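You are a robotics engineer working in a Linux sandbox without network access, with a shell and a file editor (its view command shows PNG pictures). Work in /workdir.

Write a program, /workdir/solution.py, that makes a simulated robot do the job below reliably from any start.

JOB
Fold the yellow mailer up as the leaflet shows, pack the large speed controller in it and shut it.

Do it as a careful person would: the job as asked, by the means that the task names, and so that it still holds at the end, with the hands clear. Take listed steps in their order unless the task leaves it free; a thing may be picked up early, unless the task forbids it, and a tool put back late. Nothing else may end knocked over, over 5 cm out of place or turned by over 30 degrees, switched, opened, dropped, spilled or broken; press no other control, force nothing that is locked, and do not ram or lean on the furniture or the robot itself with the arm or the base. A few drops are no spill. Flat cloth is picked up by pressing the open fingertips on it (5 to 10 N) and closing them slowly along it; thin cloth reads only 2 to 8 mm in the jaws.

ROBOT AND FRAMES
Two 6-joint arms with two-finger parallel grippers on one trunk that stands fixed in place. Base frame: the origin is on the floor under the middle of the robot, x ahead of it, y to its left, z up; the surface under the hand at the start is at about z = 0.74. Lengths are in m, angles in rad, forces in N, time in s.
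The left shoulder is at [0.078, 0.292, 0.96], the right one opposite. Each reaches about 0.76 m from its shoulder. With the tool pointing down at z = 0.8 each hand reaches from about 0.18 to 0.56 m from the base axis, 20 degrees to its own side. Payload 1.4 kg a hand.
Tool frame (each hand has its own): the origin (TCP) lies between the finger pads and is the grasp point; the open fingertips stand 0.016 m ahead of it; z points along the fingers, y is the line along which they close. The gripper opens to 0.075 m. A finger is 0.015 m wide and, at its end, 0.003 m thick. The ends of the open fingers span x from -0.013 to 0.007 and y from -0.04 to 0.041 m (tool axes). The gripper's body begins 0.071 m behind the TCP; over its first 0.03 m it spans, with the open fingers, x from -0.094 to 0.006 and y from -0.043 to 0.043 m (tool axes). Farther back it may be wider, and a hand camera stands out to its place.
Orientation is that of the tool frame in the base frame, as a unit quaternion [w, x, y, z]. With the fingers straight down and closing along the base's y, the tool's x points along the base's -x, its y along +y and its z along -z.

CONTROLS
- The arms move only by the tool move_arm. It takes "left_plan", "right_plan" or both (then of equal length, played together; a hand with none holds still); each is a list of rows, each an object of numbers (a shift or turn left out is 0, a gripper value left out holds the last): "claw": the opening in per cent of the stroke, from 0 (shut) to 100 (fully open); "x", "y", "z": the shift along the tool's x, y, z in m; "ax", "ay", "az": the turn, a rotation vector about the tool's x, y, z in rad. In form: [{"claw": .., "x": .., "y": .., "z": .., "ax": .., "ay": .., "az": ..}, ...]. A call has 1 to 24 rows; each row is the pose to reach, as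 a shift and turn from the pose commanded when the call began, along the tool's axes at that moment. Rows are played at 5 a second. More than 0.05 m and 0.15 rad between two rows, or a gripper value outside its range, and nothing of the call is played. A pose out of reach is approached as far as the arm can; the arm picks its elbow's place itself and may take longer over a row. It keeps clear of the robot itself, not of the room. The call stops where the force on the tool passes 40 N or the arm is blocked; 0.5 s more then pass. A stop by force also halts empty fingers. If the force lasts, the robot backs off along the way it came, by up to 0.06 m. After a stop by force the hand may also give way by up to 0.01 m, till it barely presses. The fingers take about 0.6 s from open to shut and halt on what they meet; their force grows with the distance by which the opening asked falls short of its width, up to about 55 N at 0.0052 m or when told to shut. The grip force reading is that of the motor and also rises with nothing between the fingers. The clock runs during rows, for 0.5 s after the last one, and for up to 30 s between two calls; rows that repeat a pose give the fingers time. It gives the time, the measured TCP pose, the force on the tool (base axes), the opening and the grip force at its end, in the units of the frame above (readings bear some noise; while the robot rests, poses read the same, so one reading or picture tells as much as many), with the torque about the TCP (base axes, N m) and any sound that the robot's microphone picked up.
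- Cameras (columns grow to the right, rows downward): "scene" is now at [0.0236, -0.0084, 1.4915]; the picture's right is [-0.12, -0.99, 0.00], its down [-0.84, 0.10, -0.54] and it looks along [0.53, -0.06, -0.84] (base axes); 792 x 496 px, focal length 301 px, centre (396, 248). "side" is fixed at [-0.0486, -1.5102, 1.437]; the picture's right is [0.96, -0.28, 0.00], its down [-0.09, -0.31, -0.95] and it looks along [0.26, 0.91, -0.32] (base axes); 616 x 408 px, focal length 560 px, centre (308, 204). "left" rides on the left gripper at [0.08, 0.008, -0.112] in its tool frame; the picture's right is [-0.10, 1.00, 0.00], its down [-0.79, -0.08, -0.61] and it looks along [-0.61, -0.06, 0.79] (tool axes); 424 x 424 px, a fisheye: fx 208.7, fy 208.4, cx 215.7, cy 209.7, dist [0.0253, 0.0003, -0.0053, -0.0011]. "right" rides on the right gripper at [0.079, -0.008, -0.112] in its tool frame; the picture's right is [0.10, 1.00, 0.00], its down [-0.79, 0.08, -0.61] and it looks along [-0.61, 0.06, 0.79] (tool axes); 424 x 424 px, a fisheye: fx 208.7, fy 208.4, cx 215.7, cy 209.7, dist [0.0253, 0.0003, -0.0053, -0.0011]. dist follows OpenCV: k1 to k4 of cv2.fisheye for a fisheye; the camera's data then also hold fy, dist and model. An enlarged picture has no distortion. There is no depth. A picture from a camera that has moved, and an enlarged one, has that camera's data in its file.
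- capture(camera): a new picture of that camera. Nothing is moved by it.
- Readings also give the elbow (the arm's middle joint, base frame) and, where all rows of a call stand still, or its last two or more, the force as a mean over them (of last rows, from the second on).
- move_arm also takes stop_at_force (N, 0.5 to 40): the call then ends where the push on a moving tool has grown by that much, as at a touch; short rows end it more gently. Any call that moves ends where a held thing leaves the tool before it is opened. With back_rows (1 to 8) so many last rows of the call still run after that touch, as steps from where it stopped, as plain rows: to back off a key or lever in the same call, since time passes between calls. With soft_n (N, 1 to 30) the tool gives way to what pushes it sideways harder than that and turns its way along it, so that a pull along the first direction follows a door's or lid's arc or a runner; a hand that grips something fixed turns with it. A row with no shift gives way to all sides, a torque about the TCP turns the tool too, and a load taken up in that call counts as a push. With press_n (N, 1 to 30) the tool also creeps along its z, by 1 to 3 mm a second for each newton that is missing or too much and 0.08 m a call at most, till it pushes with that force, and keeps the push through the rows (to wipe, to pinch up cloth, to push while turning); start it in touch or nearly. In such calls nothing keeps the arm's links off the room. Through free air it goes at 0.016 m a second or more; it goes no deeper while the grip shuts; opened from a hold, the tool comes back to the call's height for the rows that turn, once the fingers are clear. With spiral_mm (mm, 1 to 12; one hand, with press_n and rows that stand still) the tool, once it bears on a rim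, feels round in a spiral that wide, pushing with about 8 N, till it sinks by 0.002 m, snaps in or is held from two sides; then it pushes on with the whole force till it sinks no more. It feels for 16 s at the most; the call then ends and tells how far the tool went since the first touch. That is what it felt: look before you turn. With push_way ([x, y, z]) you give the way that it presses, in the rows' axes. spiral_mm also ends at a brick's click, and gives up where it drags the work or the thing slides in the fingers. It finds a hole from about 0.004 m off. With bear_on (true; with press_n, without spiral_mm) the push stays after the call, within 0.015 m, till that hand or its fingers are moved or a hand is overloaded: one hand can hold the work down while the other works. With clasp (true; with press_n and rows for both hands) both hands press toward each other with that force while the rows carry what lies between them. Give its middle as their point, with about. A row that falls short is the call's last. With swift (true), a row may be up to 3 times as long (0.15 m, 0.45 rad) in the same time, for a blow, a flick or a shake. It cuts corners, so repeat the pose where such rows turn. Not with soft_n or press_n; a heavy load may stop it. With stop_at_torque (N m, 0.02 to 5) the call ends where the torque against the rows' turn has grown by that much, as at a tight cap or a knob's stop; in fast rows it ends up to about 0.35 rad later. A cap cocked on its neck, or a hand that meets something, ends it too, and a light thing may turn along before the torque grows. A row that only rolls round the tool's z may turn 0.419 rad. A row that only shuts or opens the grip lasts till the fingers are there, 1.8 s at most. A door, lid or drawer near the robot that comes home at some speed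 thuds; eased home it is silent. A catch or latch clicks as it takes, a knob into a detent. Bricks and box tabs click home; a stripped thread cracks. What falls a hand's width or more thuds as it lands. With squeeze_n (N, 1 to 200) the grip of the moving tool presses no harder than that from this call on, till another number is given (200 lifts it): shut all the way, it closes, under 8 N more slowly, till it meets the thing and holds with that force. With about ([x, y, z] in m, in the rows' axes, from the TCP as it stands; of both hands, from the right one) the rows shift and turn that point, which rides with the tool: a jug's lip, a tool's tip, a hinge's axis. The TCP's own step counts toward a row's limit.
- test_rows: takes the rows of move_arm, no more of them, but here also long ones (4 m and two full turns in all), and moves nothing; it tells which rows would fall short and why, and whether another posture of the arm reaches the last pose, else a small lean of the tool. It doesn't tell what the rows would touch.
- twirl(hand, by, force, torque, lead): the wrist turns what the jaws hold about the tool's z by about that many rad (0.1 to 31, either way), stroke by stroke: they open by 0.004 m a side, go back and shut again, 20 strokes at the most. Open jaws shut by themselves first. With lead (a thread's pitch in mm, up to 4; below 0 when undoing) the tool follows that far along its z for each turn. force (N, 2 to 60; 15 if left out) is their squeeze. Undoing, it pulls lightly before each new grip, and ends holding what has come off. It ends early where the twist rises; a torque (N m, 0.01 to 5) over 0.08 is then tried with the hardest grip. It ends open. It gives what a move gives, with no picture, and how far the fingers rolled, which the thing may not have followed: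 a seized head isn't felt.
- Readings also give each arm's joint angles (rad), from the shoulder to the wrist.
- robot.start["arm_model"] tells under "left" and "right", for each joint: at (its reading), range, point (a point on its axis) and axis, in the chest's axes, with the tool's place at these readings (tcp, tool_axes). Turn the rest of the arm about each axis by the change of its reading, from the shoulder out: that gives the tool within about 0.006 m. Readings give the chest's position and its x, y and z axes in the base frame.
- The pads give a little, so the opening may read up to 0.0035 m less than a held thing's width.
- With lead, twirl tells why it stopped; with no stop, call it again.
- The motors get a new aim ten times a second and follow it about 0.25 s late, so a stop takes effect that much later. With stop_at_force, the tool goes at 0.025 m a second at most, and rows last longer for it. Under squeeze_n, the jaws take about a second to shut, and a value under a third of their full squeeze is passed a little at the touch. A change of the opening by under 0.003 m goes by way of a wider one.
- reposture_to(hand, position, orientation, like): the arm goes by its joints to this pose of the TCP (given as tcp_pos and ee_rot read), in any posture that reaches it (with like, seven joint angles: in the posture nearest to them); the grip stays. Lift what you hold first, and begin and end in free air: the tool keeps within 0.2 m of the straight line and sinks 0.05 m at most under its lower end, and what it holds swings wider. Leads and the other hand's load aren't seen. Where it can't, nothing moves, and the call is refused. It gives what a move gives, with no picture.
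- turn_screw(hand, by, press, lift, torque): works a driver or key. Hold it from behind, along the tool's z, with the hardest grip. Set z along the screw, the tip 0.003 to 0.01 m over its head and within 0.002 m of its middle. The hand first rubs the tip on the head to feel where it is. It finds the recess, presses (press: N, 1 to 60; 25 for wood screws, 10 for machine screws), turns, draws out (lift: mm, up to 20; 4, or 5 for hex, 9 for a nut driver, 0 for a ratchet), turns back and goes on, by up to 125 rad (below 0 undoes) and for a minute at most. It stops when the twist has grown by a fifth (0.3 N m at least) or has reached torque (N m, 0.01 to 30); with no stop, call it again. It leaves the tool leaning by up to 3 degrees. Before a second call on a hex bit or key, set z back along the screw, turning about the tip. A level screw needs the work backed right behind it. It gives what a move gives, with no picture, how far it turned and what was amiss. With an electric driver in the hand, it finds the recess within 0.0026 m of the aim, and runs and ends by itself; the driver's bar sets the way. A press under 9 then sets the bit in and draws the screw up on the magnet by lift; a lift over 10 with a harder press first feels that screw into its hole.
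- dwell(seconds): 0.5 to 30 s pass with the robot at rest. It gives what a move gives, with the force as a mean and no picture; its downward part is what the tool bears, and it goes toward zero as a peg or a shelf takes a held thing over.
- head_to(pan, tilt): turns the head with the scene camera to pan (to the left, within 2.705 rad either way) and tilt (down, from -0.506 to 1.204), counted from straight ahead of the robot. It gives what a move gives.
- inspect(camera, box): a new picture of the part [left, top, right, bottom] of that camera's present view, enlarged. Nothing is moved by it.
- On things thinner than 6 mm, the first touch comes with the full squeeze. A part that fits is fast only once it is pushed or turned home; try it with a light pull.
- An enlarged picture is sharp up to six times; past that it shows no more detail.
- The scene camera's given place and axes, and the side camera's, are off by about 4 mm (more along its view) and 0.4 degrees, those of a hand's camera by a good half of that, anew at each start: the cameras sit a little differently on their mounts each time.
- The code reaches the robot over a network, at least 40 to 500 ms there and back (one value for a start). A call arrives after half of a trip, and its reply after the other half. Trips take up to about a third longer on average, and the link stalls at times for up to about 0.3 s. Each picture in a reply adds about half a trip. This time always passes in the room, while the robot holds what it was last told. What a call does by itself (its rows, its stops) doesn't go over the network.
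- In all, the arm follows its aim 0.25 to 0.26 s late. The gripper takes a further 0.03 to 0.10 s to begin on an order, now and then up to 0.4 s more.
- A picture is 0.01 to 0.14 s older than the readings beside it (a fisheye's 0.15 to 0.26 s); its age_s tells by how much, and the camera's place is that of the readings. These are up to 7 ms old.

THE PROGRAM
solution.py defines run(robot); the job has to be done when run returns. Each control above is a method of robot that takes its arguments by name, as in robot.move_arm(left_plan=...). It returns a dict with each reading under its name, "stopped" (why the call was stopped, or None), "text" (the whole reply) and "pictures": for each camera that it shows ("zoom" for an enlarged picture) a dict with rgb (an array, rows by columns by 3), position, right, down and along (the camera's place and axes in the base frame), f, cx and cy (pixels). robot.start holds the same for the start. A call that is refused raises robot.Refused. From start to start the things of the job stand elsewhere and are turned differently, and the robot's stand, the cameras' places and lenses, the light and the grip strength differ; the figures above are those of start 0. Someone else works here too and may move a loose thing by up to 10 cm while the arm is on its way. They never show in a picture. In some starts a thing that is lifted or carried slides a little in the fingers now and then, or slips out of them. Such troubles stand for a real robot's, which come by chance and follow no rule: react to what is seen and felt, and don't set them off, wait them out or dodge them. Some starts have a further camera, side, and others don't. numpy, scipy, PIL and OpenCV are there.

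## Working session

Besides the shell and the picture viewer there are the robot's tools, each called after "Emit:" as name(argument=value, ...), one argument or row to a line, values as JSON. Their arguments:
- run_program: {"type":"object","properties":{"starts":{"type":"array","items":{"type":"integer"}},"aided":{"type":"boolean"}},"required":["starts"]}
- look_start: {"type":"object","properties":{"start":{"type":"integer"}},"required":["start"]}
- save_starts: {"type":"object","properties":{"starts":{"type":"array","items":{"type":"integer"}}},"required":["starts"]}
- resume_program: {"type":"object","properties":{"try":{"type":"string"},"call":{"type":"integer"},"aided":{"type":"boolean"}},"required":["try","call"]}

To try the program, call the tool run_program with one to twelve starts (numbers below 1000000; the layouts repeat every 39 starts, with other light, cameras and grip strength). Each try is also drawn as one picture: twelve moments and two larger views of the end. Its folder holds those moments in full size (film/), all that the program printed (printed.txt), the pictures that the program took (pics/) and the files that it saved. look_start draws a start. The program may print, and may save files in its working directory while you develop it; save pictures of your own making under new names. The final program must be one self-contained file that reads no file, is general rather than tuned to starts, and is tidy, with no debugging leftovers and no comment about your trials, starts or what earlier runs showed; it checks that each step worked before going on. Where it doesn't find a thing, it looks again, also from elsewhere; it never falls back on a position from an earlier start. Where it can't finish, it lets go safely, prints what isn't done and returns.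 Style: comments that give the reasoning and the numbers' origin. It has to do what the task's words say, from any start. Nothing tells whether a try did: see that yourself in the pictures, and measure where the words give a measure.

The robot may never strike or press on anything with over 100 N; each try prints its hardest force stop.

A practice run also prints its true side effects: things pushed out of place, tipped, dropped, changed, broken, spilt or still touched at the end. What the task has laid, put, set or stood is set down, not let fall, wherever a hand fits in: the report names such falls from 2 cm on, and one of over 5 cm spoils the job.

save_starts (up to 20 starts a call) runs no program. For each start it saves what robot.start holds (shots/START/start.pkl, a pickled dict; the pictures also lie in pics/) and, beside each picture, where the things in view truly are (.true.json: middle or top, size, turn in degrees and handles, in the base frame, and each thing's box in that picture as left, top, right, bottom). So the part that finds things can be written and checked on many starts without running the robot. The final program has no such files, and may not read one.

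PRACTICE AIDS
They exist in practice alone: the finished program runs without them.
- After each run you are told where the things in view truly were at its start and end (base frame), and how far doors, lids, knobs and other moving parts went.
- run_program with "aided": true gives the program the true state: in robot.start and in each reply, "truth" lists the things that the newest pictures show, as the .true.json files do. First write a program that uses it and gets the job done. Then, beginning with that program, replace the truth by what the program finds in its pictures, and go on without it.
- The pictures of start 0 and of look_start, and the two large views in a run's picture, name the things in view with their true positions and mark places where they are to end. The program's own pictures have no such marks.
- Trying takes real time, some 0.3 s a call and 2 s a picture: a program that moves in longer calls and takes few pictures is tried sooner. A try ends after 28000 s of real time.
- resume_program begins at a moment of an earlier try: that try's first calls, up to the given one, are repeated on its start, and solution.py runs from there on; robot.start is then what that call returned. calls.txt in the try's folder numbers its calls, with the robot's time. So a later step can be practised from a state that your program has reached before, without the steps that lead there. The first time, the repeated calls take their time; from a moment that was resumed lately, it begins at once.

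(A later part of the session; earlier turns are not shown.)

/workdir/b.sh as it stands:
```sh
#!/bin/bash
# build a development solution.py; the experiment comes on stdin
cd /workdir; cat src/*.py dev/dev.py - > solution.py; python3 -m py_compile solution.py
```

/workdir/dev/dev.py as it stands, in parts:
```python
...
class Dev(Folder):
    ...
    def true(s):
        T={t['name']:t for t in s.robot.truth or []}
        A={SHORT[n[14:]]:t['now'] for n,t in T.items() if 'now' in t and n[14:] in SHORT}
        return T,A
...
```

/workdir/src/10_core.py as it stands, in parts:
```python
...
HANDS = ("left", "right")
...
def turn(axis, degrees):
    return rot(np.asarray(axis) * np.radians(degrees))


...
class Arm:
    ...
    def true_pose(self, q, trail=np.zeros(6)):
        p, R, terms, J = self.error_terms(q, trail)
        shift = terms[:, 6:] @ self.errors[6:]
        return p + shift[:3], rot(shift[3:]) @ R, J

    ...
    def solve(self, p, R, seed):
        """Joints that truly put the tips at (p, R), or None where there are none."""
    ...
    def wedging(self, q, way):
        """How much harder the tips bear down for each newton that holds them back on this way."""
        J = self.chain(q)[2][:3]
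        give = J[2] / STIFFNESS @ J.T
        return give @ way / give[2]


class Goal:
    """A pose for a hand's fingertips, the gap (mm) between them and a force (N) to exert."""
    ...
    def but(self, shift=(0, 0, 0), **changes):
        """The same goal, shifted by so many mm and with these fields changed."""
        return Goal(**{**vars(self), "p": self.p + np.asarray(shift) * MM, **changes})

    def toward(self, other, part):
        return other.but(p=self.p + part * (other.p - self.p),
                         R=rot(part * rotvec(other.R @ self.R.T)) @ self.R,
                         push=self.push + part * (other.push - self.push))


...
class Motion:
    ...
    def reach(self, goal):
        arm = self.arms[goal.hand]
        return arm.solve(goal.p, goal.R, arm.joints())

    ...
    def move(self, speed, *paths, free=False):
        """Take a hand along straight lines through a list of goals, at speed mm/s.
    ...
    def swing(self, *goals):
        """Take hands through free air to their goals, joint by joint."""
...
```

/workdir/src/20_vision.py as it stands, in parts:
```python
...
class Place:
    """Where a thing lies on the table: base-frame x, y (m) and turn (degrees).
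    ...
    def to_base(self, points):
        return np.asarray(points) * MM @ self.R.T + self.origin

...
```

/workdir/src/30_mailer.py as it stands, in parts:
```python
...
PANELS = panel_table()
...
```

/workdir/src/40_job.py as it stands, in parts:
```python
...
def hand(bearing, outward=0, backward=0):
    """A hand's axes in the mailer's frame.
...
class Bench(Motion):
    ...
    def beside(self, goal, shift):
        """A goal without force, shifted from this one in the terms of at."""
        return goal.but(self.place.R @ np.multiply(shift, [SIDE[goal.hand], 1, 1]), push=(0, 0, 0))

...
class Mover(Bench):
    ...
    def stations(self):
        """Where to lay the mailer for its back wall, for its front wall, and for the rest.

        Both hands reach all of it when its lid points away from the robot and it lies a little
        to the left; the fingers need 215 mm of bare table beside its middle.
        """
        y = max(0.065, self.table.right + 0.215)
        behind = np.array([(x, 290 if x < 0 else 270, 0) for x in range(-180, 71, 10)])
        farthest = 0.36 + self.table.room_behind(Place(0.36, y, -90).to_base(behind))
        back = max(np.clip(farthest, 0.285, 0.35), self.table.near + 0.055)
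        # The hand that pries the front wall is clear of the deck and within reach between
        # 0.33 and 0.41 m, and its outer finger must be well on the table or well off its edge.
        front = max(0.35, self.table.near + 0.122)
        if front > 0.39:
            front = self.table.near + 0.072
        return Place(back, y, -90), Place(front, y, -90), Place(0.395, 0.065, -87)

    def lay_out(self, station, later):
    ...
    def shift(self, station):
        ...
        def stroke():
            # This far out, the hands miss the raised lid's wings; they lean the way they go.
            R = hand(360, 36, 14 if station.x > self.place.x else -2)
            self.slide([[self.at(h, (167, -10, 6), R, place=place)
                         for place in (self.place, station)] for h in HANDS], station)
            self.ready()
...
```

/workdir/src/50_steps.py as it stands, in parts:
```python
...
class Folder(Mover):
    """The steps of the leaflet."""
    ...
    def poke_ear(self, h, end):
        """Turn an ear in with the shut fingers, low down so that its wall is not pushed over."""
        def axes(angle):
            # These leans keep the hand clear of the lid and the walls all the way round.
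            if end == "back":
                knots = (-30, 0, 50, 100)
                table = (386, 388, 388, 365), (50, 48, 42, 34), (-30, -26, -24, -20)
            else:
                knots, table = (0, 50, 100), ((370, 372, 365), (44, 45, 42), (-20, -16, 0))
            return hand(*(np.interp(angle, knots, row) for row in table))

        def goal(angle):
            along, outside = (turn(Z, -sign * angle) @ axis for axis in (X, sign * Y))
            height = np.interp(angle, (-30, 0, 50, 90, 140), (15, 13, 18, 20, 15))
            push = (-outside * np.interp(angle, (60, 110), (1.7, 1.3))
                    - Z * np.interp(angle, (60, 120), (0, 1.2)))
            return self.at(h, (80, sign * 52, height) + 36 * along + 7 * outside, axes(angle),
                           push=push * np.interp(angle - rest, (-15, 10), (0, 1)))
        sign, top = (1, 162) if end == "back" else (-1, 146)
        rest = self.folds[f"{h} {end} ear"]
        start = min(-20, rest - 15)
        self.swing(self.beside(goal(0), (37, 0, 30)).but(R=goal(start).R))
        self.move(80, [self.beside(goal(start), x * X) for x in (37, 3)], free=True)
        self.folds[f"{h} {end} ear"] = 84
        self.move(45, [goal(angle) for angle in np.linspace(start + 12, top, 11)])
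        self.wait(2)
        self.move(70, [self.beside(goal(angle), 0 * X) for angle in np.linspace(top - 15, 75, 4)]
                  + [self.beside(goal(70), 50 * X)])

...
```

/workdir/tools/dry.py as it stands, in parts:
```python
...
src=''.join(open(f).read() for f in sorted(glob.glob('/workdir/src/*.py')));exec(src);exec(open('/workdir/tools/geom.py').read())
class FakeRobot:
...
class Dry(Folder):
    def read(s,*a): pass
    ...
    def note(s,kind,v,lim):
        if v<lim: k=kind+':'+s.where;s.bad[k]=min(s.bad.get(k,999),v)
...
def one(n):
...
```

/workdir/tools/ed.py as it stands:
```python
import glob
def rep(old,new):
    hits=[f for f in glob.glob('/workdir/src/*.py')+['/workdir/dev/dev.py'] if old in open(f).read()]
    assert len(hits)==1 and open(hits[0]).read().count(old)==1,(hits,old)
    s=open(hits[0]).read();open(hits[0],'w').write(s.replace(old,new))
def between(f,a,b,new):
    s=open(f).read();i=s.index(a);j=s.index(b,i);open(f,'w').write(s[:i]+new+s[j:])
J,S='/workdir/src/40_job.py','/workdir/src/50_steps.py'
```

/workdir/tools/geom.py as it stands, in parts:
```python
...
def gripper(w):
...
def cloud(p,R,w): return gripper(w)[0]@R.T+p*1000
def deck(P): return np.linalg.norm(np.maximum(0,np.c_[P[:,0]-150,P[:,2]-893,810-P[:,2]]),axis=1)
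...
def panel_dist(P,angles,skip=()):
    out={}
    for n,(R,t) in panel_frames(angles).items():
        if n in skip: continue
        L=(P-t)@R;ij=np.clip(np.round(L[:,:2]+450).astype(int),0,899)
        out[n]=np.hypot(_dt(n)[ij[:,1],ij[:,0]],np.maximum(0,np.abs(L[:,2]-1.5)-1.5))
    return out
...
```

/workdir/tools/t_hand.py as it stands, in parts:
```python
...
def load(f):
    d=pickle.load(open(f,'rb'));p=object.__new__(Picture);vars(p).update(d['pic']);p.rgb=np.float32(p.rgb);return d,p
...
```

```bash
cd /workdir && cat tools/geom.py | head -40; ls tables | tr '\n' ' '; python3 - <<'E'
import json,numpy as np
from PIL import Image
d='/workdir/runs/122_start1895/pics/'
for n in('364_zoom','369_zoom'):
    print(n,json.load(open(d+n+'.json')),Image.open(d+n+'.png').size)
import glob
L={}
for n in range(39):
    T=[]
    for f in glob.glob(f'/workdir/shots/{n}/pics/000_*.true.json'):
        t=json.load(open(f));T+=t if isinstance(t,list) else t['things']
    o={'red':0,'orange':.055,'blue':.11}
    P=[(round(t['centre'][0]-o[t['name'].split()[0]],2),round(t['centre'][1]+(.116 if 'lead' in t['name'] else .232 if abs(t['yaw'])>90 else 0),2)) for t in T if t['name'].split()[0] in o]
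    L.setdefault(P[0] if P else None,[]).append(n)
for k in sorted(L,key=str): print(k,L[k])
E
```

```text
from scipy.spatial import cKDTree
def _box(x,y,z,st=6):
    P=np.array(np.meshgrid(*[np.linspace(a,b,max(2,int((b-a)/st)+1)) for a,b in(x,y,z)])).reshape(3,-1).T
    return P[np.any((P==[x[0],y[0],z[0]])|(P==[x[1],y[1],z[1]]),1)]
_G={}
def gripper(w):
    w=int(round(w))
    if w not in _G:
        f=[]
        for u in list(np.arange(0,30,2.))+list(np.arange(30,78,4.)):
            h=np.interp(u,[0,3,27,63,75],[1.5,3,7.7,23,23]);x0=np.interp(u,[0,75],[-5,-94]) if 0 else np.interp(u,[0,20,35,50,62,75],[-5,-24,-39,-58,-78,-94])
            for s in(-1,1):
                for x in np.linspace(x0,6,max(3,int((6-x0)/4))):
                    for y in(0,h): f.append((x,s*(w/2+y),-u))
        r=40+23*w/75
        a=np.radians(np.arange(0,360,15))
        parts=dict(finger=np.array(f),rack=_box((-94,6),(-r,r),(-103,-78)),motor=np.array([(-44+28*np.cos(t),28*np.sin(t),-z) for t in a for z in range(103,150,7)]),
          cam=np.vstack([_box((68,100),(-20,20),(-152,-120)),[(x,0,-125-(x+16)*.1) for x in range(-16,70,5)]]))
        _G[w]=np.vstack(list(parts.values())),np.concatenate([[k]*len(v) for k,v in parts.items()])
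    return _G[w]
def links(arm,q):
    at=arm.chain(q)[3]*1000;t=np.linspace(0,1,10,endpoint=False)[:,None]
    return np.vstack([at[i]+t*(at[i+1]-at[i]) for i in range(2,5)]+[at[5:]])
def cloud(p,R,w): return gripper(w)[0]@R.T+p*1000
def deck(P): return np.linalg.norm(np.maximum(0,np.c_[P[:,0]-150,P[:,2]-893,810-P[:,2]]),axis=1)
_DT={}
def _dt(name):
    if name not in _DT:
        im=np.ones((900,900),'u1');cv2.fillPoly(im,[np.round((np.array(PANELS[name][3])+450)*16).astype('i4')],0,shift=4)
        _DT[name]=cv2.distanceTransform(im,cv2.DIST_L2,5)
    return _DT[name]
def panel_dist(P,angles,skip=()):
    out={}
    for n,(R,t) in panel_frames(angles).items():
        if n in skip: continue
        L=(P-t)@R;ij=np.clip(np.round(L[:,:2]+450).astype(int),0,899)
        out[n]=np.hypot(_dt(n)[ij[:,1],ij[:,0]],np.maximum(0,np.abs(L[:,2]-1.5)-1.5))
    return out
def box_clear(p,R,w,angles,skip=(),beyond=12):
    """tip p (mm) and axes R in the mailer's frame -> (distance, panel, distance along tool)"""
0.pkl 1.pkl 10.pkl 11.pkl 12.pkl 13.pkl 14.pkl 15.pkl 16.pkl 17.pkl 18.pkl 19.pkl 2.pkl 20.pkl 21.pkl 22.pkl 23.pkl 24.pkl 25.pkl 26.pkl 27.pkl 28.pkl 29.pkl 3.pkl 30.pkl 31.pkl 34.pkl 36.pkl 4.pkl 5.pkl 6.pkl 7.pkl 8.pkl 9.pkl 364_zoom {'position': [0.6894, -0.811, 1.3159], 'right': [0.9363, 0.3512, 0.0], 'down': [0.1306, -0.3483, -0.9282], 'along': [-0.326, 0.8691, -0.372], 'f': 1866.3, 'cx': 436.2, 'cy': -271.3, 'age_s': 0.027} (616, 408)
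369_zoom {'position': [0.021, -0.0, 1.4883], 'right': [0.0006, -1.0, 0.0], 'down': [-0.8678, -0.0005, -0.497], 'along': [0.497, 0.0003, -0.8678], 'f': 2370.6, 'cx': -301.3, 'cy': 221.7, 'age_s': 0.042} (792, 496)
(0.21, -0.2) [18, 23]
(0.21, -0.25) [2]
(0.21, -0.4) [11, 26]
(0.22, -0.35) [0, 8, 30]
(0.26, -0.2) [7]
(0.26, -0.3) [5, 15, 28, 33, 35]
(0.26, -0.35) [29]
(0.27, -0.2) [12, 20]
(0.27, -0.3) [1]
(0.31, -0.2) [27]
(0.31, -0.25) [9]
(0.31, -0.35) [14]
(0.32, -0.25) [22, 25]
(0.32, -0.35) [21, 32]
(0.36, -0.25) [31]
(0.36, -0.3) [16]
(0.36, -0.35) [34]
None [3, 4, 6, 10, 13, 17, 19, 24, 36, 37, 38]
```

```bash
cd /workdir && cat > tools/mot.py <<'E'
# clearance of the right hand from the motor stand, tester and plugs, dry: mot.py
import sys
exec(open('/workdir/tools/dry.py').read().split("if __name__")[0])
OFF={18:(0,0),23:(0,0),2:(0,-50),7:(50,0),12:(50,0),20:(50,0),27:(100,0),9:(100,-50),31:(150,-50)}
BOX={'motor':((408,-312,740),(462,-228,797)),'tester':((375,-600,740),(490,-305,778)),'plugs':((205,-450,740),(330,-175,752))}
_f=Dry.follow
def follow(s,tracks,*a,**k):
    _f(s,tracks,*a,**k)
    if 'right' in tracks:
        a=s.arms['right']
        for q,g in tracks['right']:
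            P=cloud(*a.true_pose(q)[:2],g.gap)-[*OFF[CUR],0]
            for n,(lo,hi) in BOX.items():
                d=np.maximum(lo-P,P-hi);v=np.where(d.max(1)<0,d.max(1),np.linalg.norm(np.maximum(d,0),axis=1))
                s.note('M'+n,v.min(),22 if n!='plugs' else 12)
Dry.follow=follow
def two(n):
    global CUR;CUR=n;return one(n)[:3]
B={};L=src.split('\n')
for n,out,bad in Pool().map(two,OFF):
    if any('FAIL' in o for o in out): print(n,out)
    for k,v in bad.items(): B.setdefault(k,[]).append((round(v),n))
for k,v in B.items():
    if k[0]=='M' or sys.argv[1:]: print(k,sorted(v)[:6],L[int(re.search(r'\d+$',k)[0])-1].strip()[:60])
E
python3 - <<'E'
import numpy as np
p=np.array([0.021,0,1.4883]);R=np.array([[0.0006,-1,0],[-0.8678,-0.0005,-0.497],[0.497,0.0003,-0.8678]]).T
def at(u,v,z):
    k=792/639;d=R@[(u*k+301.3)/2370.6,((v-400)*k-221.7)/2370.6,1];return (p+d*(z-p[2])/d[2]).round(3)
print('bracket foot near',at(310,643,.746),'far',at(292,543,.746));[print('top',z,at(336,591,z)) for z in(.785,.79,.795,.8)]
print('motor end',at(497,565,.785),'tester foot',at(535,721,.746),[at(560,692,z) for z in(.765,.775,.785)],'plate',at(302,745,.745),'mat',at(58,625,.741),'tab',at(70,720,.746))
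E
time python3 tools/mot.py all
```

```text
bracket foot near [ 0.414 -0.242  0.746] far [ 0.465 -0.242  0.746]
top 0.785 [ 0.418 -0.244  0.785]
top 0.79 [ 0.415 -0.243  0.79 ]
top 0.795 [ 0.412 -0.241  0.795]
top 0.8 [ 0.41  -0.239  0.8  ]
motor end [ 0.431 -0.315  0.785] tester foot [ 0.376 -0.334  0.746] [array([ 0.38 , -0.338,  0.765]), array([ 0.376, -0.334,  0.775]), array([ 0.371, -0.329,  0.785])] plate [ 0.365 -0.232  0.745] mat [ 0.425 -0.133  0.741] tab [ 0.376 -0.134  0.746]
Mplugs:slide1257 [(8, 18)] self.move(40, *([goal.but(push=4 * way - 7 * Z) for goal, wa
Mplugs:slide1262 [(8, 18)] self.move(40, *(arm.goal.but(push=arm.goal.push + np.clip(la
Mplugs:slide1264 [(8, 18)] self.lift(*HANDS)
Mmotor:slide1257 [(-20, 18), (-20, 23), (10, 7), (10, 12), (10, 20), (11, 2)] self.move(40, *([goal.but(push=4 * way - 7 * Z) for goal, wa
Mmotor:slide1262 [(-20, 18), (-20, 23)] self.move(40, *(arm.goal.but(push=arm.goal.push + np.clip(la
Mmotor:slide1264 [(-20, 18), (-20, 23), (10, 7), (10, 12), (10, 20), (12, 2)] self.lift(*HANDS)
Mmotor:straighten_ear1632 [(12, 18), (12, 23), (14, 7), (14, 12), (14, 20), (21, 27)] self.move(80, [goal(5), self.beside(goal(5), (60, 0, 15))])
Mmotor:ready1108 [(-5, 18), (-5, 23), (15, 7), (15, 12), (15, 20), (21, 2)] self.swing(*(self.at(h, (230, -30, 120), hand(360, 25, -10))
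Mmotor:poke_ear1656 [(-5, 7), (-5, 12), (-5, 20), (-4, 18), (-4, 23), (15, 2)] self.swing(self.beside(goal(0), (37, 0, 30)).but(R=goal(star
Mmotor:poke_ear1657 [(-18, 7), (-18, 12), (-18, 20), (-11, 18), (-11, 23), (6, 27)] self.move(80, [self.beside(goal(start), x * X) for x in (37,
Mmotor:poke_ear1659 [(-1, 18), (-1, 23), (2, 7), (2, 12), (2, 20)] self.move(45, [goal(angle) for angle in np.linspace(start + 
Mmotor:poke_ear1661 [(-6, 18), (-6, 23), (16, 7), (16, 12), (16, 20), (20, 2)] self.move(70, [self.beside(goal(angle), 0 * X) for angle in 
Mplugs:poke_ear1659 [(11, 7), (11, 12), (11, 18), (11, 20), (11, 23), (11, 27)] self.move(45, [goal(angle) for angle in np.linspace(start + 
Mmotor:raise_side1708 [(-1, 18), (-1, 23), (7, 7), (7, 12), (7, 20)] self.move(60, goal((207, -27, z)))
Mmotor:raise_side1710 [(1, 18), (1, 23), (10, 7), (10, 12), (10, 20)] self.move(30, [goal((190, -27, z)), goal((178, -27, 10))])
lim:park1103 [(1, 23)] self.swing(*(Goal(h, [0.28, min(-SIDE[h] * aside, 0.38), 0.9
Mmotor:pick_controller1300 [(12, 7)] self.move(35, goal)
Mmotor:pick_controller1307 [(16, 7)] self.move(40, goal.but(18 * Z, gap=0))
Mplugs:raise_side1708 [(7, 7), (7, 12), (7, 20), (7, 27)] self.move(60, goal((207, -27, z)))
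Mplugs:raise_side1710 [(8, 7), (8, 12), (8, 20), (8, 27)] self.move(30, [goal((190, -27, z)), goal((178, -27, 10))])
Mmotor:step1827 [(10, 27), (11, 7), (11, 12), (11, 20)] self.swing(self.beside(sweep(-30), 35 * X))
Mmotor:step1828 [(18, 27), (19, 7), (19, 12), (19, 20)] self.move(80, self.beside(sweep(-30), 4 * X), free=True)
lim:calibrate1072 [(2, 31)] self.swing(goal)
Mplugs:poke_ear1657 [(8, 31)] self.move(80, [self.beside(goal(start), x * X) for x in (37,
real	0m47.192s
user	1m24.786s
sys	0m0.279s
```

```bash
cd /workdir && python3 - <<'E'
s=open('tools/mot.py').read()
s=s.replace("BOX={'motor':((408,-312,740),(462,-228,797)),'tester':((375,-600,740),(490,-305,778))","BOX={'motor':((412,-247,740),(465,-239,796)),'motor2':((420,-320,740),(458,-246,790)),'motor3':((437,-240,769),(441,-228,773)),'motor4':((365,-600,740),(505,-232,746)),'tester':((375,-600,740),(490,-330,778))")
s=s.replace("s.note('M'+n,v.min(),22 if n!='plugs' else 12)","s.note('M'+n.strip('234'),v.min(),18 if n!='plugs' else 7)")
s=s.replace("exec(open('/workdir/tools/dry.py').read().split(\"if __name__\")[0])","import os\nexec(open('/workdir/tools/dry.py').read().split(\"if __name__\")[0].replace(';exec(src)','\\nfor a_,b_ in eval(os.environ.get(\"REP\",\"[]\")):\\n    assert a_ in src,a_;src=src.replace(a_,b_)\\nexec(src)'))")
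s=s.replace("OFF={18:(0,0),23:(0,0),2:(0,-50),7:(50,0),12:(50,0),20:(50,0),27:(100,0),9:(100,-50),31:(150,-50)}","OFF={23:(0,0),2:(0,-50),20:(50,0),27:(100,0)}")
open('tools/mot.py','w').write(s)
E
nproc; python3 tools/mot.py all; echo; echo y+.225 bearing 340;  REP='[("Place(0.395, 0.065, -87)","Place(0.395, max(0.065, self.table.right + 0.225), -87)"),("R = hand(360, 36, 14 if","R = hand(335, 36, 14 if")]' python3 tools/mot.py all; cat tools/reach.py | head -30
```

```text
2
lim:park1103 [(1, 23)] self.swing(*(Goal(h, [0.28, min(-SIDE[h] * aside, 0.38), 0.9
Mmotor:slide1257 [(-7, 23), (17, 20)] self.move(40, *([goal.but(push=4 * way - 7 * Z) for goal, wa
Mmotor:slide1262 [(-7, 23)] self.move(40, *(arm.goal.but(push=arm.goal.push + np.clip(la
Mmotor:slide1264 [(-7, 23), (17, 20)] self.lift(*HANDS)
Mmotor:poke_ear1656 [(-3, 23), (-2, 20)] self.swing(self.beside(goal(0), (37, 0, 30)).but(R=goal(star
Mmotor:poke_ear1657 [(-4, 20), (-4, 23), (13, 27)] self.move(80, [self.beside(goal(start), x * X) for x in (37,
Mmotor:poke_ear1659 [(10, 23), (13, 20)] self.move(45, [goal(angle) for angle in np.linspace(start + 
Mmotor:poke_ear1661 [(-1, 23)] self.move(70, [self.beside(goal(angle), 0 * X) for angle in 
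Mmotor:ready1108 [(0, 23)] self.swing(*(self.at(h, (230, -30, 120), hand(360, 25, -10))
Mmotor:raise_side1708 [(7, 23), (16, 20)] self.move(60, goal((207, -27, z)))
Mmotor:raise_side1710 [(11, 23)] self.move(30, [goal((190, -27, z)), goal((178, -27, 10))])
Mplugs:raise_side1708 [(7, 20), (7, 27)] self.move(60, goal((207, -27, z)))
Mmotor:step1827 [(16, 27), (17, 20)] self.swing(self.beside(sweep(-30), 35 * X))

y+.225 bearing 340
lim:park1103 [(1, 23)] self.swing(*(Goal(h, [0.28, min(-SIDE[h] * aside, 0.38), 0.9
Mmotor:slide1257 [(11, 23)] self.move(40, *([goal.but(push=4 * way - 7 * Z) for goal, wa
Mmotor:slide1264 [(11, 23)] self.lift(*HANDS)
Mmotor:poke_ear1656 [(6, 23), (10, 20)] self.swing(self.beside(goal(0), (37, 0, 30)).but(R=goal(star
Mmotor:poke_ear1657 [(0, 23), (1, 20)] self.move(80, [self.beside(goal(start), x * X) for x in (37,
Mmotor:poke_ear1661 [(10, 23)] self.move(70, [self.beside(goal(angle), 0 * X) for angle in 
Mmotor:ready1108 [(12, 23)] self.swing(*(self.at(h, (230, -30, 120), hand(360, 25, -10))
exec(open('/workdir/tools/lib.py').read());exec(open('/workdir/tools/geom.py').read())
j=loadj('009_start28/ck_placed.pkl');a=j.arms['right']
def ok(p,R):
    q=a.solve(p,R,np.array([np.arctan2(p[1]+.3,p[0]-.06),.6,1.6,.5,1.57,0]))
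    return q is not None and deck(cloud(p,R,40)).min()>12
if __name__=='__main__':
  print(a.limits.T)
  # lean range toward +x (away from robot) and +y (left), camera toward the robot / toward the right
  for x in(.25,.3,.35,.4,.45,.5,.55):
    for y in(-.15,0,.1):
        p=np.array([x,y,.75]);o=''
        for cam in(180,270):
            for ax in(0,1):
                r=[l for l in range(-70,71,10) if ok(p,hand(cam,np.eye(2)[ax]*l))]
                o+=' cam%d lean%s %-11s'%(cam,'xy'[ax],(r[0],r[-1]) if r else '-')
        print(x,y,o)
```

```bash
cd /workdir && sed -n 40,60p tools/geom.py; cat > /tmp/c.py <<'E'
exec(open('/workdir/tools/dry.py').read().split("if __name__")[0])
st=pickle.load(open('/workdir/shots/23/start.pkl','rb'));j=Folder(FakeRobot(st))
BOX=[((412,-247,740),(465,-239,796)),((420,-320,740),(458,-246,790)),((437,-240,769),(441,-228,773)),((365,-600,740),(505,-232,746)),((205,-450,740),(330,-175,752))]
def mot(P):
    return min(np.where((d:=np.maximum(lo-(P-[o,0,0]),(P-[o,0,0])-hi)).max(1)<0,d.max(1),np.linalg.norm(np.maximum(d,0),axis=1)).min() for lo,hi in BOX for o in(0,50,100))
F=[{'back':b,'front':f,'right back ear':e,'right front ear':-14*(f>0)} for b,f,e in((34,0,0),(50,88,0),(83,88,-12),(95,88,0))]
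for bear,out in((360,36),(360,28),(360,24),(345,30),(340,36),(335,30),(330,36),(325,36),(320,36)):
    o=''
    for bk in(14,-2):
        R=hand(bear,out,bk);G=gripper(0)[0];P=G[G[:,2]<-12]@R.T+[167,-10,6]
        c=min((v.min(),k) for f in F for k,v in panel_dist(P,{**dict.fromkeys(PANELS,0.),**f},skip=('right inner','right top','right outer')).items())
        m=[];dk=[];w=[];lim=[]
        for x in(.28,.32,.35,.375,.395,.41):
            for y in(.065,.08):
              for h in HANDS:
                g=j.at(h,(167,-10,6),R,place=Place(x,y,-90 if x<.38 else -87));a=j.arms[h]
                q=a.solve(g.p,g.R,j.reach(j.at(h,(230,-30,120),hand(360,25,-10),place=Place(x,y,-90))))
                if q is None: lim.append(-1);continue
                C=cloud(g.p,g.R,0);dk.append(deck(C).min());lim.append(np.abs(a.limits-q[:,None]).min());w.append(a.wedging(q,X*np.sign(bk)))
                if h=='right' and y>.07: m.append(mot(C))
        o+=' | bk%d card %.0f %s mot %.0f deck %.0f lim %.2f wedge %.2f'%(bk,*c,min(m),min(dk),min(lim),max(w))
    print(bear,out,o)
E
python3 /tmp/c.py; for p in "0.415, 0.10" "0.38, 0.10"; do echo $p; REP="[(\"Place(0.395, 0.065, -87)\",\"Place($p, -85)\")]" python3 tools/mot.py all | grep -v "^M" | cut -c1-250; done
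```

```text
    """tip p (mm) and axes R in the mailer's frame -> (distance, panel, distance along tool)"""
    G=gripper(w)[0];G=G[G[:,2]<-beyond];D=panel_dist(G@R.T+p,angles,skip)
    n=min(D,key=lambda k:D[k].min());i=D[n].argmin();return round(float(D[n][i]),1),n,np.round(G[i]).astype(int).tolist()
360 36  | bk14 card 18 right wing mot -4 deck 98 lim 0.25 wedge 0.38 | bk-2 card 25 right wing mot -3 deck 76 lim 0.32 wedge -0.85
360 28  | bk14 card 3 right wing mot 10 deck 99 lim 0.38 wedge 0.35 | bk-2 card 14 right wing mot 11 deck 76 lim 0.33 wedge -0.92
360 24  | bk14 card 0 right wing mot 18 deck 99 lim 0.42 wedge 0.30 | bk-2 card 13 right wing mot 22 deck 76 lim 0.33 wedge -0.94
345 30  | bk14 card 9 right wing mot 5 deck 98 lim 0.57 wedge 0.19 | bk-2 card 18 right wing mot 7 deck 71 lim 0.37 wedge -0.82
340 36  | bk14 card 21 right wing mot -4 deck 90 lim 0.54 wedge 0.17 | bk-2 card 31 right wing mot 11 deck 63 lim 0.40 wedge -0.73
335 30  | bk14 card 9 right wing mot 9 deck 84 lim 0.55 wedge 0.11 | bk-2 card 21 right wing mot 24 deck 55 lim 0.40 wedge -0.75
330 36  | bk14 card 17 right wing mot 4 deck 76 lim 0.52 wedge 0.10 | bk-2 card 31 right wing mot 26 deck 49 lim 0.43 wedge -0.51
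325 36  | bk14 card 15 right wing mot 12 deck 70 lim 0.52 wedge 0.07 | bk-2 card 30 right wing mot 33 deck 42 lim 0.44 wedge -0.40
320 36  | bk14 card 15 right wing mot 20 deck 65 lim 0.51 wedge 0.05 | bk-2 card 27 right wing mot 37 deck 36 lim 0.46 wedge -0.30
0.415, 0.10
lim:park1103 [(1, 23)] self.swing(*(Goal(h, [0.28, min(-SIDE[h] * aside, 0.38), 0.9
0.38, 0.10
lim:park1103 [(1, 23)] self.swing(*(Goal(h, [0.28, min(-SIDE[h] * aside, 0.38), 0.9
lim:poke_ear1657 [(0, 2), (0, 20), (0, 23), (0, 27)] self.move(80, [self.beside(goal(start), x * X) for x in (37,
lim:poke_ear1659 [(1, 2), (1, 20), (1, 23), (1, 27)] self.move(45, [goal(angle) for angle in np.linspace(start + 
```

```bash
cd /workdir && cat > /tmp/d.py <<'E'
exec(open('/tmp/c.py').read().split("F=[")[0])
def mk(end):
    sign=1 if end=='back' else -1
    def axes(angle):
        if end == "back":
            knots = (-30, 0, 50, 100)
            table = (386, 388, 388, 365), (50, 48, 42, 34), (-30, -26, -24, -20)
        else:
            knots, table = (0, 50, 100), ((370, 372, 365), (44, 45, 42), (-20, -16, 0))
        return hand(*(np.interp(angle, knots, row) for row in table))
    def goal(angle,sh=(0,0,0),Ra=None):
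        along, outside = (turn(Z, -sign * angle) @ axis for axis in (X, sign * Y))
        height = np.interp(angle, (-30, 0, 50, 90, 140), (15, 13, 18, 20, 15))
        return Goal('right',(80, sign * 52, height) + 36 * along + 7 * outside+np.array(sh), axes(angle if Ra is None else Ra))
    return goal
def ev(name,path,f,skip=()):
    c=[];m={}
    for a,b in zip(path,path[1:]):
        for t in np.linspace(0,1,9):
            g=a.toward(b,t);P=gripper(0)[0]@g.R.T+g.p
            c+=[(round(v.min()),k) for k,v in panel_dist(P,{**dict.fromkeys(PANELS,0.),'back':84,'front':86,'right inner':6,**f},skip=skip).items()]
            for y in(.065,.08):
                for x in(.385,.395,.405):
                    m[y]=min(m.get(y,99),round(mot(Place(x,y,-87).to_base(P)*1000)))
    print(name,sorted({k:min(v for v,kk in c if kk==k) for _,k in c}.items(),key=lambda t:t[1])[:3],list(m.values()))
g=mk('back')
f={'right back ear':10,'right front ear':-14};sk=('right outer','right top','right inner')
ev('old',[g(0,(37,0,30),-20),g(-20,(37,0,0)),g(-20,(3,0,0))],f,sk)
ev('sweep',[g(-20,(3,0,0))]+[g(a) for a in range(-8,163,17)],f,sk)
for w1 in((37,0,30),(37,0,45),(30,0,45),(25,0,45),(25,8,45),(20,8,40)):
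    ev(f'direct {w1}',[g(0,w1,-20),g(-20,(3,0,0))],f,sk)
for w1,w2 in(((37,0,45),(15,0,0)),((37,0,50),(20,0,25)),((37,0,50),(15,0,20))):
    ev(f'via {w1}{w2}',[g(0,w1,-20),g(-20,w2),g(-20,(3,0,0))],f,sk)
f={'right back ear':88,'right front ear':-14}
for e in((50,0,0),(50,0,15),(50,0,25),(35,0,0),(45,0,30)): ev(f'exit {e}',[g(75),g(70,e)],f,sk+('right back ear',))
gf=mk('front')
for e,w in(((50,0,0),(37,0,30)),((50,0,25),(37,0,45))): ev('between',[g(70,e),gf(0,w,-29)],f,sk)
ev('front old',[gf(0,(37,0,30),-29),gf(-29,(37,0,0)),gf(-29,(3,0,0))],f,sk)
ev('front direct',[gf(0,(37,0,45),-29),gf(-29,(3,0,0))],f,sk)
ev('front via',[gf(0,(37,0,50),-29),gf(-29,(20,0,25)),gf(-29,(3,0,0))],f,sk)
f={'right back ear':88,'right front ear':88}
for e in((50,0,0),(50,0,25)): ev(f'front exit {e}',[gf(75),gf(70,e)],f,sk+('right front ear',))
E
python3 /tmp/d.py
```

```text
old [('right back ear', 0), ('right wing', 24), ('right front ear', 28)] [-10, -4]
sweep [('right back ear', 0), ('floor', 8), ('right wing', 12)] [9, 18]
direct (37, 0, 30) [('right back ear', 0), ('right wing', 24), ('right front ear', 28)] [-3, 2]
direct (37, 0, 45) [('right back ear', 0), ('right wing', 24), ('right front ear', 28)] [-3, 8]
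direct (30, 0, 45) [('right back ear', 0), ('right wing', 24), ('right front ear', 28)] [0, 11]
direct (25, 0, 45) [('right back ear', 0), ('right wing', 24), ('right front ear', 28)] [2, 13]
direct (25, 8, 45) [('right back ear', 0), ('right wing', 24), ('right front ear', 28)] [2, 13]
direct (20, 8, 40) [('right back ear', 0), ('right wing', 24), ('right front ear', 28)] [1, 15]
via (37, 0, 45)(15, 0, 0) [('right back ear', 0), ('right wing', 24), ('right front ear', 28)] [-4, 3]
via (37, 0, 50)(20, 0, 25) [('right back ear', 0), ('right wing', 24), ('right front ear', 28)] [0, 12]
via (37, 0, 50)(15, 0, 20) [('right back ear', 0), ('right wing', 24), ('right front ear', 28)] [1, 12]
exit (50, 0, 0) [('floor', 20), ('right front ear', 26), ('front', 28)] [-2, 7]
exit (50, 0, 15) [('floor', 20), ('right front ear', 26), ('front', 28)] [6, 17]
exit (50, 0, 25) [('floor', 20), ('right front ear', 26), ('front', 28)] [16, 23]
exit (35, 0, 0) [('floor', 20), ('right front ear', 26), ('front', 28)] [7, 18]
exit (45, 0, 30) [('floor', 20), ('right front ear', 26), ('front', 28)] [22, 30]
between [('right front ear', 25), ('front', 58), ('right back ear', 59)] [-2, 7]
between [('right front ear', 34), ('right wing', 60), ('right back ear', 62)] [16, 22]
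front old [('right front ear', 7), ('front', 34), ('floor', 38)] [13, 13]
front direct [('right front ear', 2), ('front', 34), ('floor', 38)] [13, 13]
front via [('right front ear', 6), ('front', 34), ('floor', 38)] [13, 13]
front exit (50, 0, 0) [('floor', 21), ('front', 21), ('right back ear', 26)] [-3, 3]
front exit (50, 0, 25) [('floor', 21), ('front', 21), ('right back ear', 26)] [9, 18]
```

```bash
cd /workdir && cat > /tmp/e.py <<'E'
exec(open('/tmp/d.py').read().split("g=mk('back')")[0])
print(PANELS['right back ear'][3])
def band(name,path,ear):
    o=[]
    for a,b in zip(path,path[1:]):
        for t in np.linspace(0,1,7)[1:]:
            g=a.toward(b,t);G=gripper(0)[0];P=G[G[:,2]>-78]@g.R.T+g.p
            hit=[e for e in range(-50,50,3) if panel_dist(P,{**dict.fromkeys(PANELS,0.),'back':84,'front':86,ear:e},skip=[k for k in PANELS if k!=ear])[ear].min()<1]
            o.append((hit[0],hit[-1]) if hit else '-')
    print(name,*o)
g=mk('back');gf=mk('front')
band('old',[g(0,(37,0,30),-20),g(-20,(37,0,0)),g(-20,(3,0,0))],'right back ear')
band('via',[g(0,(37,0,50),-20),g(-20,(20,0,25)),g(-20,(3,0,0))],'right back ear')
band('old f',[gf(0,(37,0,30),-29),gf(-29,(37,0,0)),gf(-29,(3,0,0))],'right front ear')
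band('via f',[gf(0,(37,0,50),-29),gf(-29,(20,0,25)),gf(-29,(3,0,0))],'right front ear')
E
python3 /tmp/e.py; for r in 094 095 096 097 098 099 100 101 102 103 104 105 106; do for f in runs/${r}_*/log.txt; do [ -f $f ] && echo "$(grep -c '>> turn in the right' $f) $(grep -c '>> turn in the left' $f)"; done; done | sort | uniq -c; grep -h "poke_ear\|straighten" runs/100_start62/detail.txt | head -12 | cut -c1-170
```

```text
[(80, 55), (123.2, 55), (126.9, 58.7), (126.9, 86.9), (102.5, 100.8), (80, 102.8)]
old - - - - - - - - - (-23, 19) (-26, 31) (-32, 37)
via - - - - - - - (-20, -2) (-23, 10) (-26, 19) (-29, 28) (-32, 37)
old f - - - - - - - - - (-38, -29) (-47, -23) (-50, -23)
via f - - - - - - - (-35, -23) (-41, -26) (-44, -23) (-50, -23) (-50, -23)
     14 0 0
     53 1 1
      1 1 2
342 straighten_ear:1590 lag[1 0 1] R[169.5,81.9,37.8]f[-1,-5,1] m[1,-2,1] -0 t0 
343 straighten_ear:1591 lag[-1  1  2] R[107.8,83.1,24.1]f[1,-4,2] m[2,-2,1] -0 t0 
344 straighten_ear:1593 lag[-3 -2  0] R[115.3,32.3,21.7]f[1,5,-3] m[2,-2,1] -0 t0 B=90 rbe=38
345 straighten_ear:1594 lag[-2 -3 -2] R[179.5,53.5,34.9]f[-2,0,-3] m[2,-2,1] -0 t0 B=86 rbe=16
347 poke_ear:1618 lag[ 0  0 -1] R[153.2,58.8,42.4]f[0,1,2] m[2,-2,1] -0 t0 
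348 poke_ear:1619 lag[14  7  0] R[128.3,77.5,14.8]f[5,-4,4] m[1,-1,1] -0 t0 B=85 rbe=7
349 poke_ear:1621 lag[-1 -1 -3] R[47.2,32.8,12.3]f[3,-4,2] m[1,-1,1] -0 t0 B=80 rbe=153
351 poke_ear:1623 lag[ 1 -2 -2] R[149.5,18.9,17.1]f[-1,2,-2] m[2,-1,1] -0 t0 rbe=86
352 poke_ear:1618 lag[-3 -1  1] R[149.6,-60.0,44.1]f[-1,2,-2] m[2,-1,1] -0 t0 
353 poke_ear:1619 lag[ 0 -2 -1] R[111.2,-77.5,14.2]f[1,-1,2] m[2,-1,1] -0 t0 
354 poke_ear:1621 lag[ 3 -5 -5] R[57.1,-31.6,10.0]f[-1,4,0] m[2,-1,1] -0 t0 F=82 rfe=147
356 poke_ear:1623 lag[ 1 -1 -1] R[150.0,-21.1,18.0]f[-1,2,-2] m[2,-1,1] -0 t0 rfe=83
```

```bash
cd /workdir && for f in runs/100_*/ runs/096_*/; do echo "$(basename $f) $(grep ^table $f/log.txt | cut -c7-17) $(grep 'poke_ear' $f/detail.txt | sed -n 2p | cut -d' ' -f3- | cut -c1-100)"; done
```

```text
100_start61 0.25 -0.18  lag[14  6 -1] R[127.9,76.4,13.5]f[5,-3,4] m[3,1,1] -0 t0 rbe=9
100_start62 0.19 -0.14  lag[14  7  0] R[128.3,77.5,14.8]f[5,-4,4] m[1,-1,1] -0 t0 B=85 rbe=7
100_start63 0.19 -0.23  lag[13 10  1] R[127.7,80.9,15.5]f[6,-2,4] m[-2,-1,1] -0 t0 B=79 rbe=8
100_start64 0.25 -0.19  lag[13 10  0] R[127.5,81.3,14.5]f[6,-3,3] m[-3,-3,1] 0 t0 B=83 rbe=8
100_start65 0.19 -0.34  lag[14  7  0] R[128.1,78.0,14.3]f[5,-3,3] m[-1,2,1] -0 t0 B=81 rbe=10
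100_start67 0.21 -0.24  lag[14  8  1] R[128.3,78.8,14.9]f[6,-2,5] m[-3,-9,1] -0 t0 B=84 rbe=8
100_start68 0.20 -0.29  lag[14  7  0] R[128.4,77.7,14.7]f[5,-3,4] m[-3,-6,1] -0 t0 rbe=6
100_start69 0.19 -0.28  
100_start91 0.20 -0.33  lag[13  7  0] R[127.3,77.7,14.7]f[4,-3,5] m[-3,-4,1] -0 t0 B=84 rbe=10
100_start95 0.19 -0.28  lag[13  4 -3] R[127.6,75.3,11.4]f[5,-2,5] m[-6,0,1] 0 t0 rbe=10
100_start97 0.20 -0.34  lag[14  8 -2] R[128.5,79.0,12.8]f[5,-3,4] m[-5,-1,1] 1 t0 B=78 rbe=6
100_start99 0.25 -0.28  lag[14  9  0] R[128.4,79.7,14.2]f[5,-2,4] m[-1,0,1] -0 t0 B=87 rbe=4.5
096_start23  
```

```bash
cd /workdir && python3 - <<'E'
exec(open('tools/ed.py').read())
rep('''        return Place(back, y, -90), Place(front, y, -90), Place(0.395, 0.065, -87)
''','''        # At the back ear, the right hand's camera comes low down as far as 320 mm from the middle,
        # and a motor stands on the mat, 105 mm from its edge.
        rest = Place(0.395, max(y, self.table.right + 0.225), -87)
        return Place(back, y, -90), Place(front, y, -90), rest
''')
rep('''they lean the way they go.
            R = hand(360, 36, 14 if''','''they lean the way they go.
            # Their cameras are turned toward the robot, to pass in front of the motor on the mat.
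            R = hand(320, 37, 14 if''')
rep('''        self.swing(self.beside(goal(0), (37, 0, 30)).but(R=goal(start).R))
        self.move(80, [self.beside(goal(start), x * X) for x in (37, 3)], free=True)''',
'''        # Farther out the hand keeps higher, or its camera would meet the motor on the mat.
        self.swing(self.beside(goal(0), (37, 0, 48)).but(R=goal(start).R))
        self.move(80, [self.beside(goal(start), x * X) for x in (24, 3)], free=True)''')
rep("+ [self.beside(goal(70), 50 * X)])","+ [self.beside(goal(70), (50, 0, 20))])")
E
python3 tools/mot.py all | cut -c1-150; cat >> /tmp/e.py <<'E'
band('new',[g(0,(37,0,48),-20),g(-20,(24,0,0)),g(-20,(3,0,0))],'right back ear')
band('new f',[gf(0,(37,0,48),-29),gf(-29,(24,0,0)),gf(-29,(3,0,0))],'right front ear')
P=gripper(0)[0]@g(-20).R.T+g(-20,(24,0,0)).p;print(P[P[:,2]<56].max(0))
E
python3 /tmp/e.py | tail -3; for f in runs/09[4-9]_*/log.txt runs/10[0-6]_*/log.txt; do n=${f##*start}; n=${n%%/*}; grep -q "^table .... -0.1[34]" $f && echo -n "$((n%39)) "; done; printf 'TRUST=False\ndef experiment(j): j.do_job()\n' | ./b.sh
```

```text
lim:park1103 [(1, 23)] self.swing(*(Goal(h, [0.28, min(-SIDE[h] * aside, 0.38), 0.9
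deck:slide1257 [(1, 23)] self.move(40, *([goal.but(push=4 * way - 7 * Z) for goal, wa
deck:slide1264 [(-7, 23), (2, 2)] self.lift(*HANDS)
Mmotor:poke_ear1662 [(7, 23), (9, 20)] self.move(80, [self.beside(goal(start), x * X) for x in (24,
new - - - - - - - (-20, 10) (-23, 22) (-26, 28) (-29, 34) (-32, 37)
new f - - - - - - - (-32, -26) (-38, -26) (-44, -23) (-50, -23) (-50, -23)
[315.88035221  91.75116955  55.8814497 ]
7 12 27 18 20 23 37 7 
```

```bash
cd /workdir && python3 - <<'E'
exec(open('tools/ed.py').read())
rep("R = hand(320, 37, 14 if station.x > self.place.x else -2)","R = hand(322, 37, 14) if station.x > self.place.x else hand(338, 35, -2)")
rep("for x in (24, 3)]","for x in (25, 3)]")
E
python3 tools/mot.py all | cut -c1-150; sed -i 's/for bear,out in(.*/for bear,out in((322,37),(338,35)):/' /tmp/c.py; python3 /tmp/c.py; python3 tools/dry.py | cut -c1-200; printf 'TRUST=False\ndef experiment(j): j.do_job()\n' | ./b.sh
```

```text
lim:park1103 [(1, 23)] self.swing(*(Goal(h, [0.28, min(-SIDE[h] * aside, 0.38), 0.9
Mmotor:poke_ear1662 [(7, 23), (9, 20)] self.move(80, [self.beside(goal(start), x * X) for x in (25,
322 37  | bk14 card 17 right wing mot 15 deck 67 lim 0.51 wedge 0.06 | bk-2 card 30 right wing mot 33 deck 38 lim 0.46 wedge -0.29
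338 35  | bk14 card 19 right wing mot -3 deck 87 lim 0.54 wedge 0.15 | bk-2 card 29 right wing mot 15 deck 60 lim 0.40 wedge -0.73

lim:park1103 7 [(1, 1), (1, 3), (1, 10)]
lim:set_controller_down1318 1 [(1, 17)]
lim:calibrate1072 1 [(2, 31)]
```

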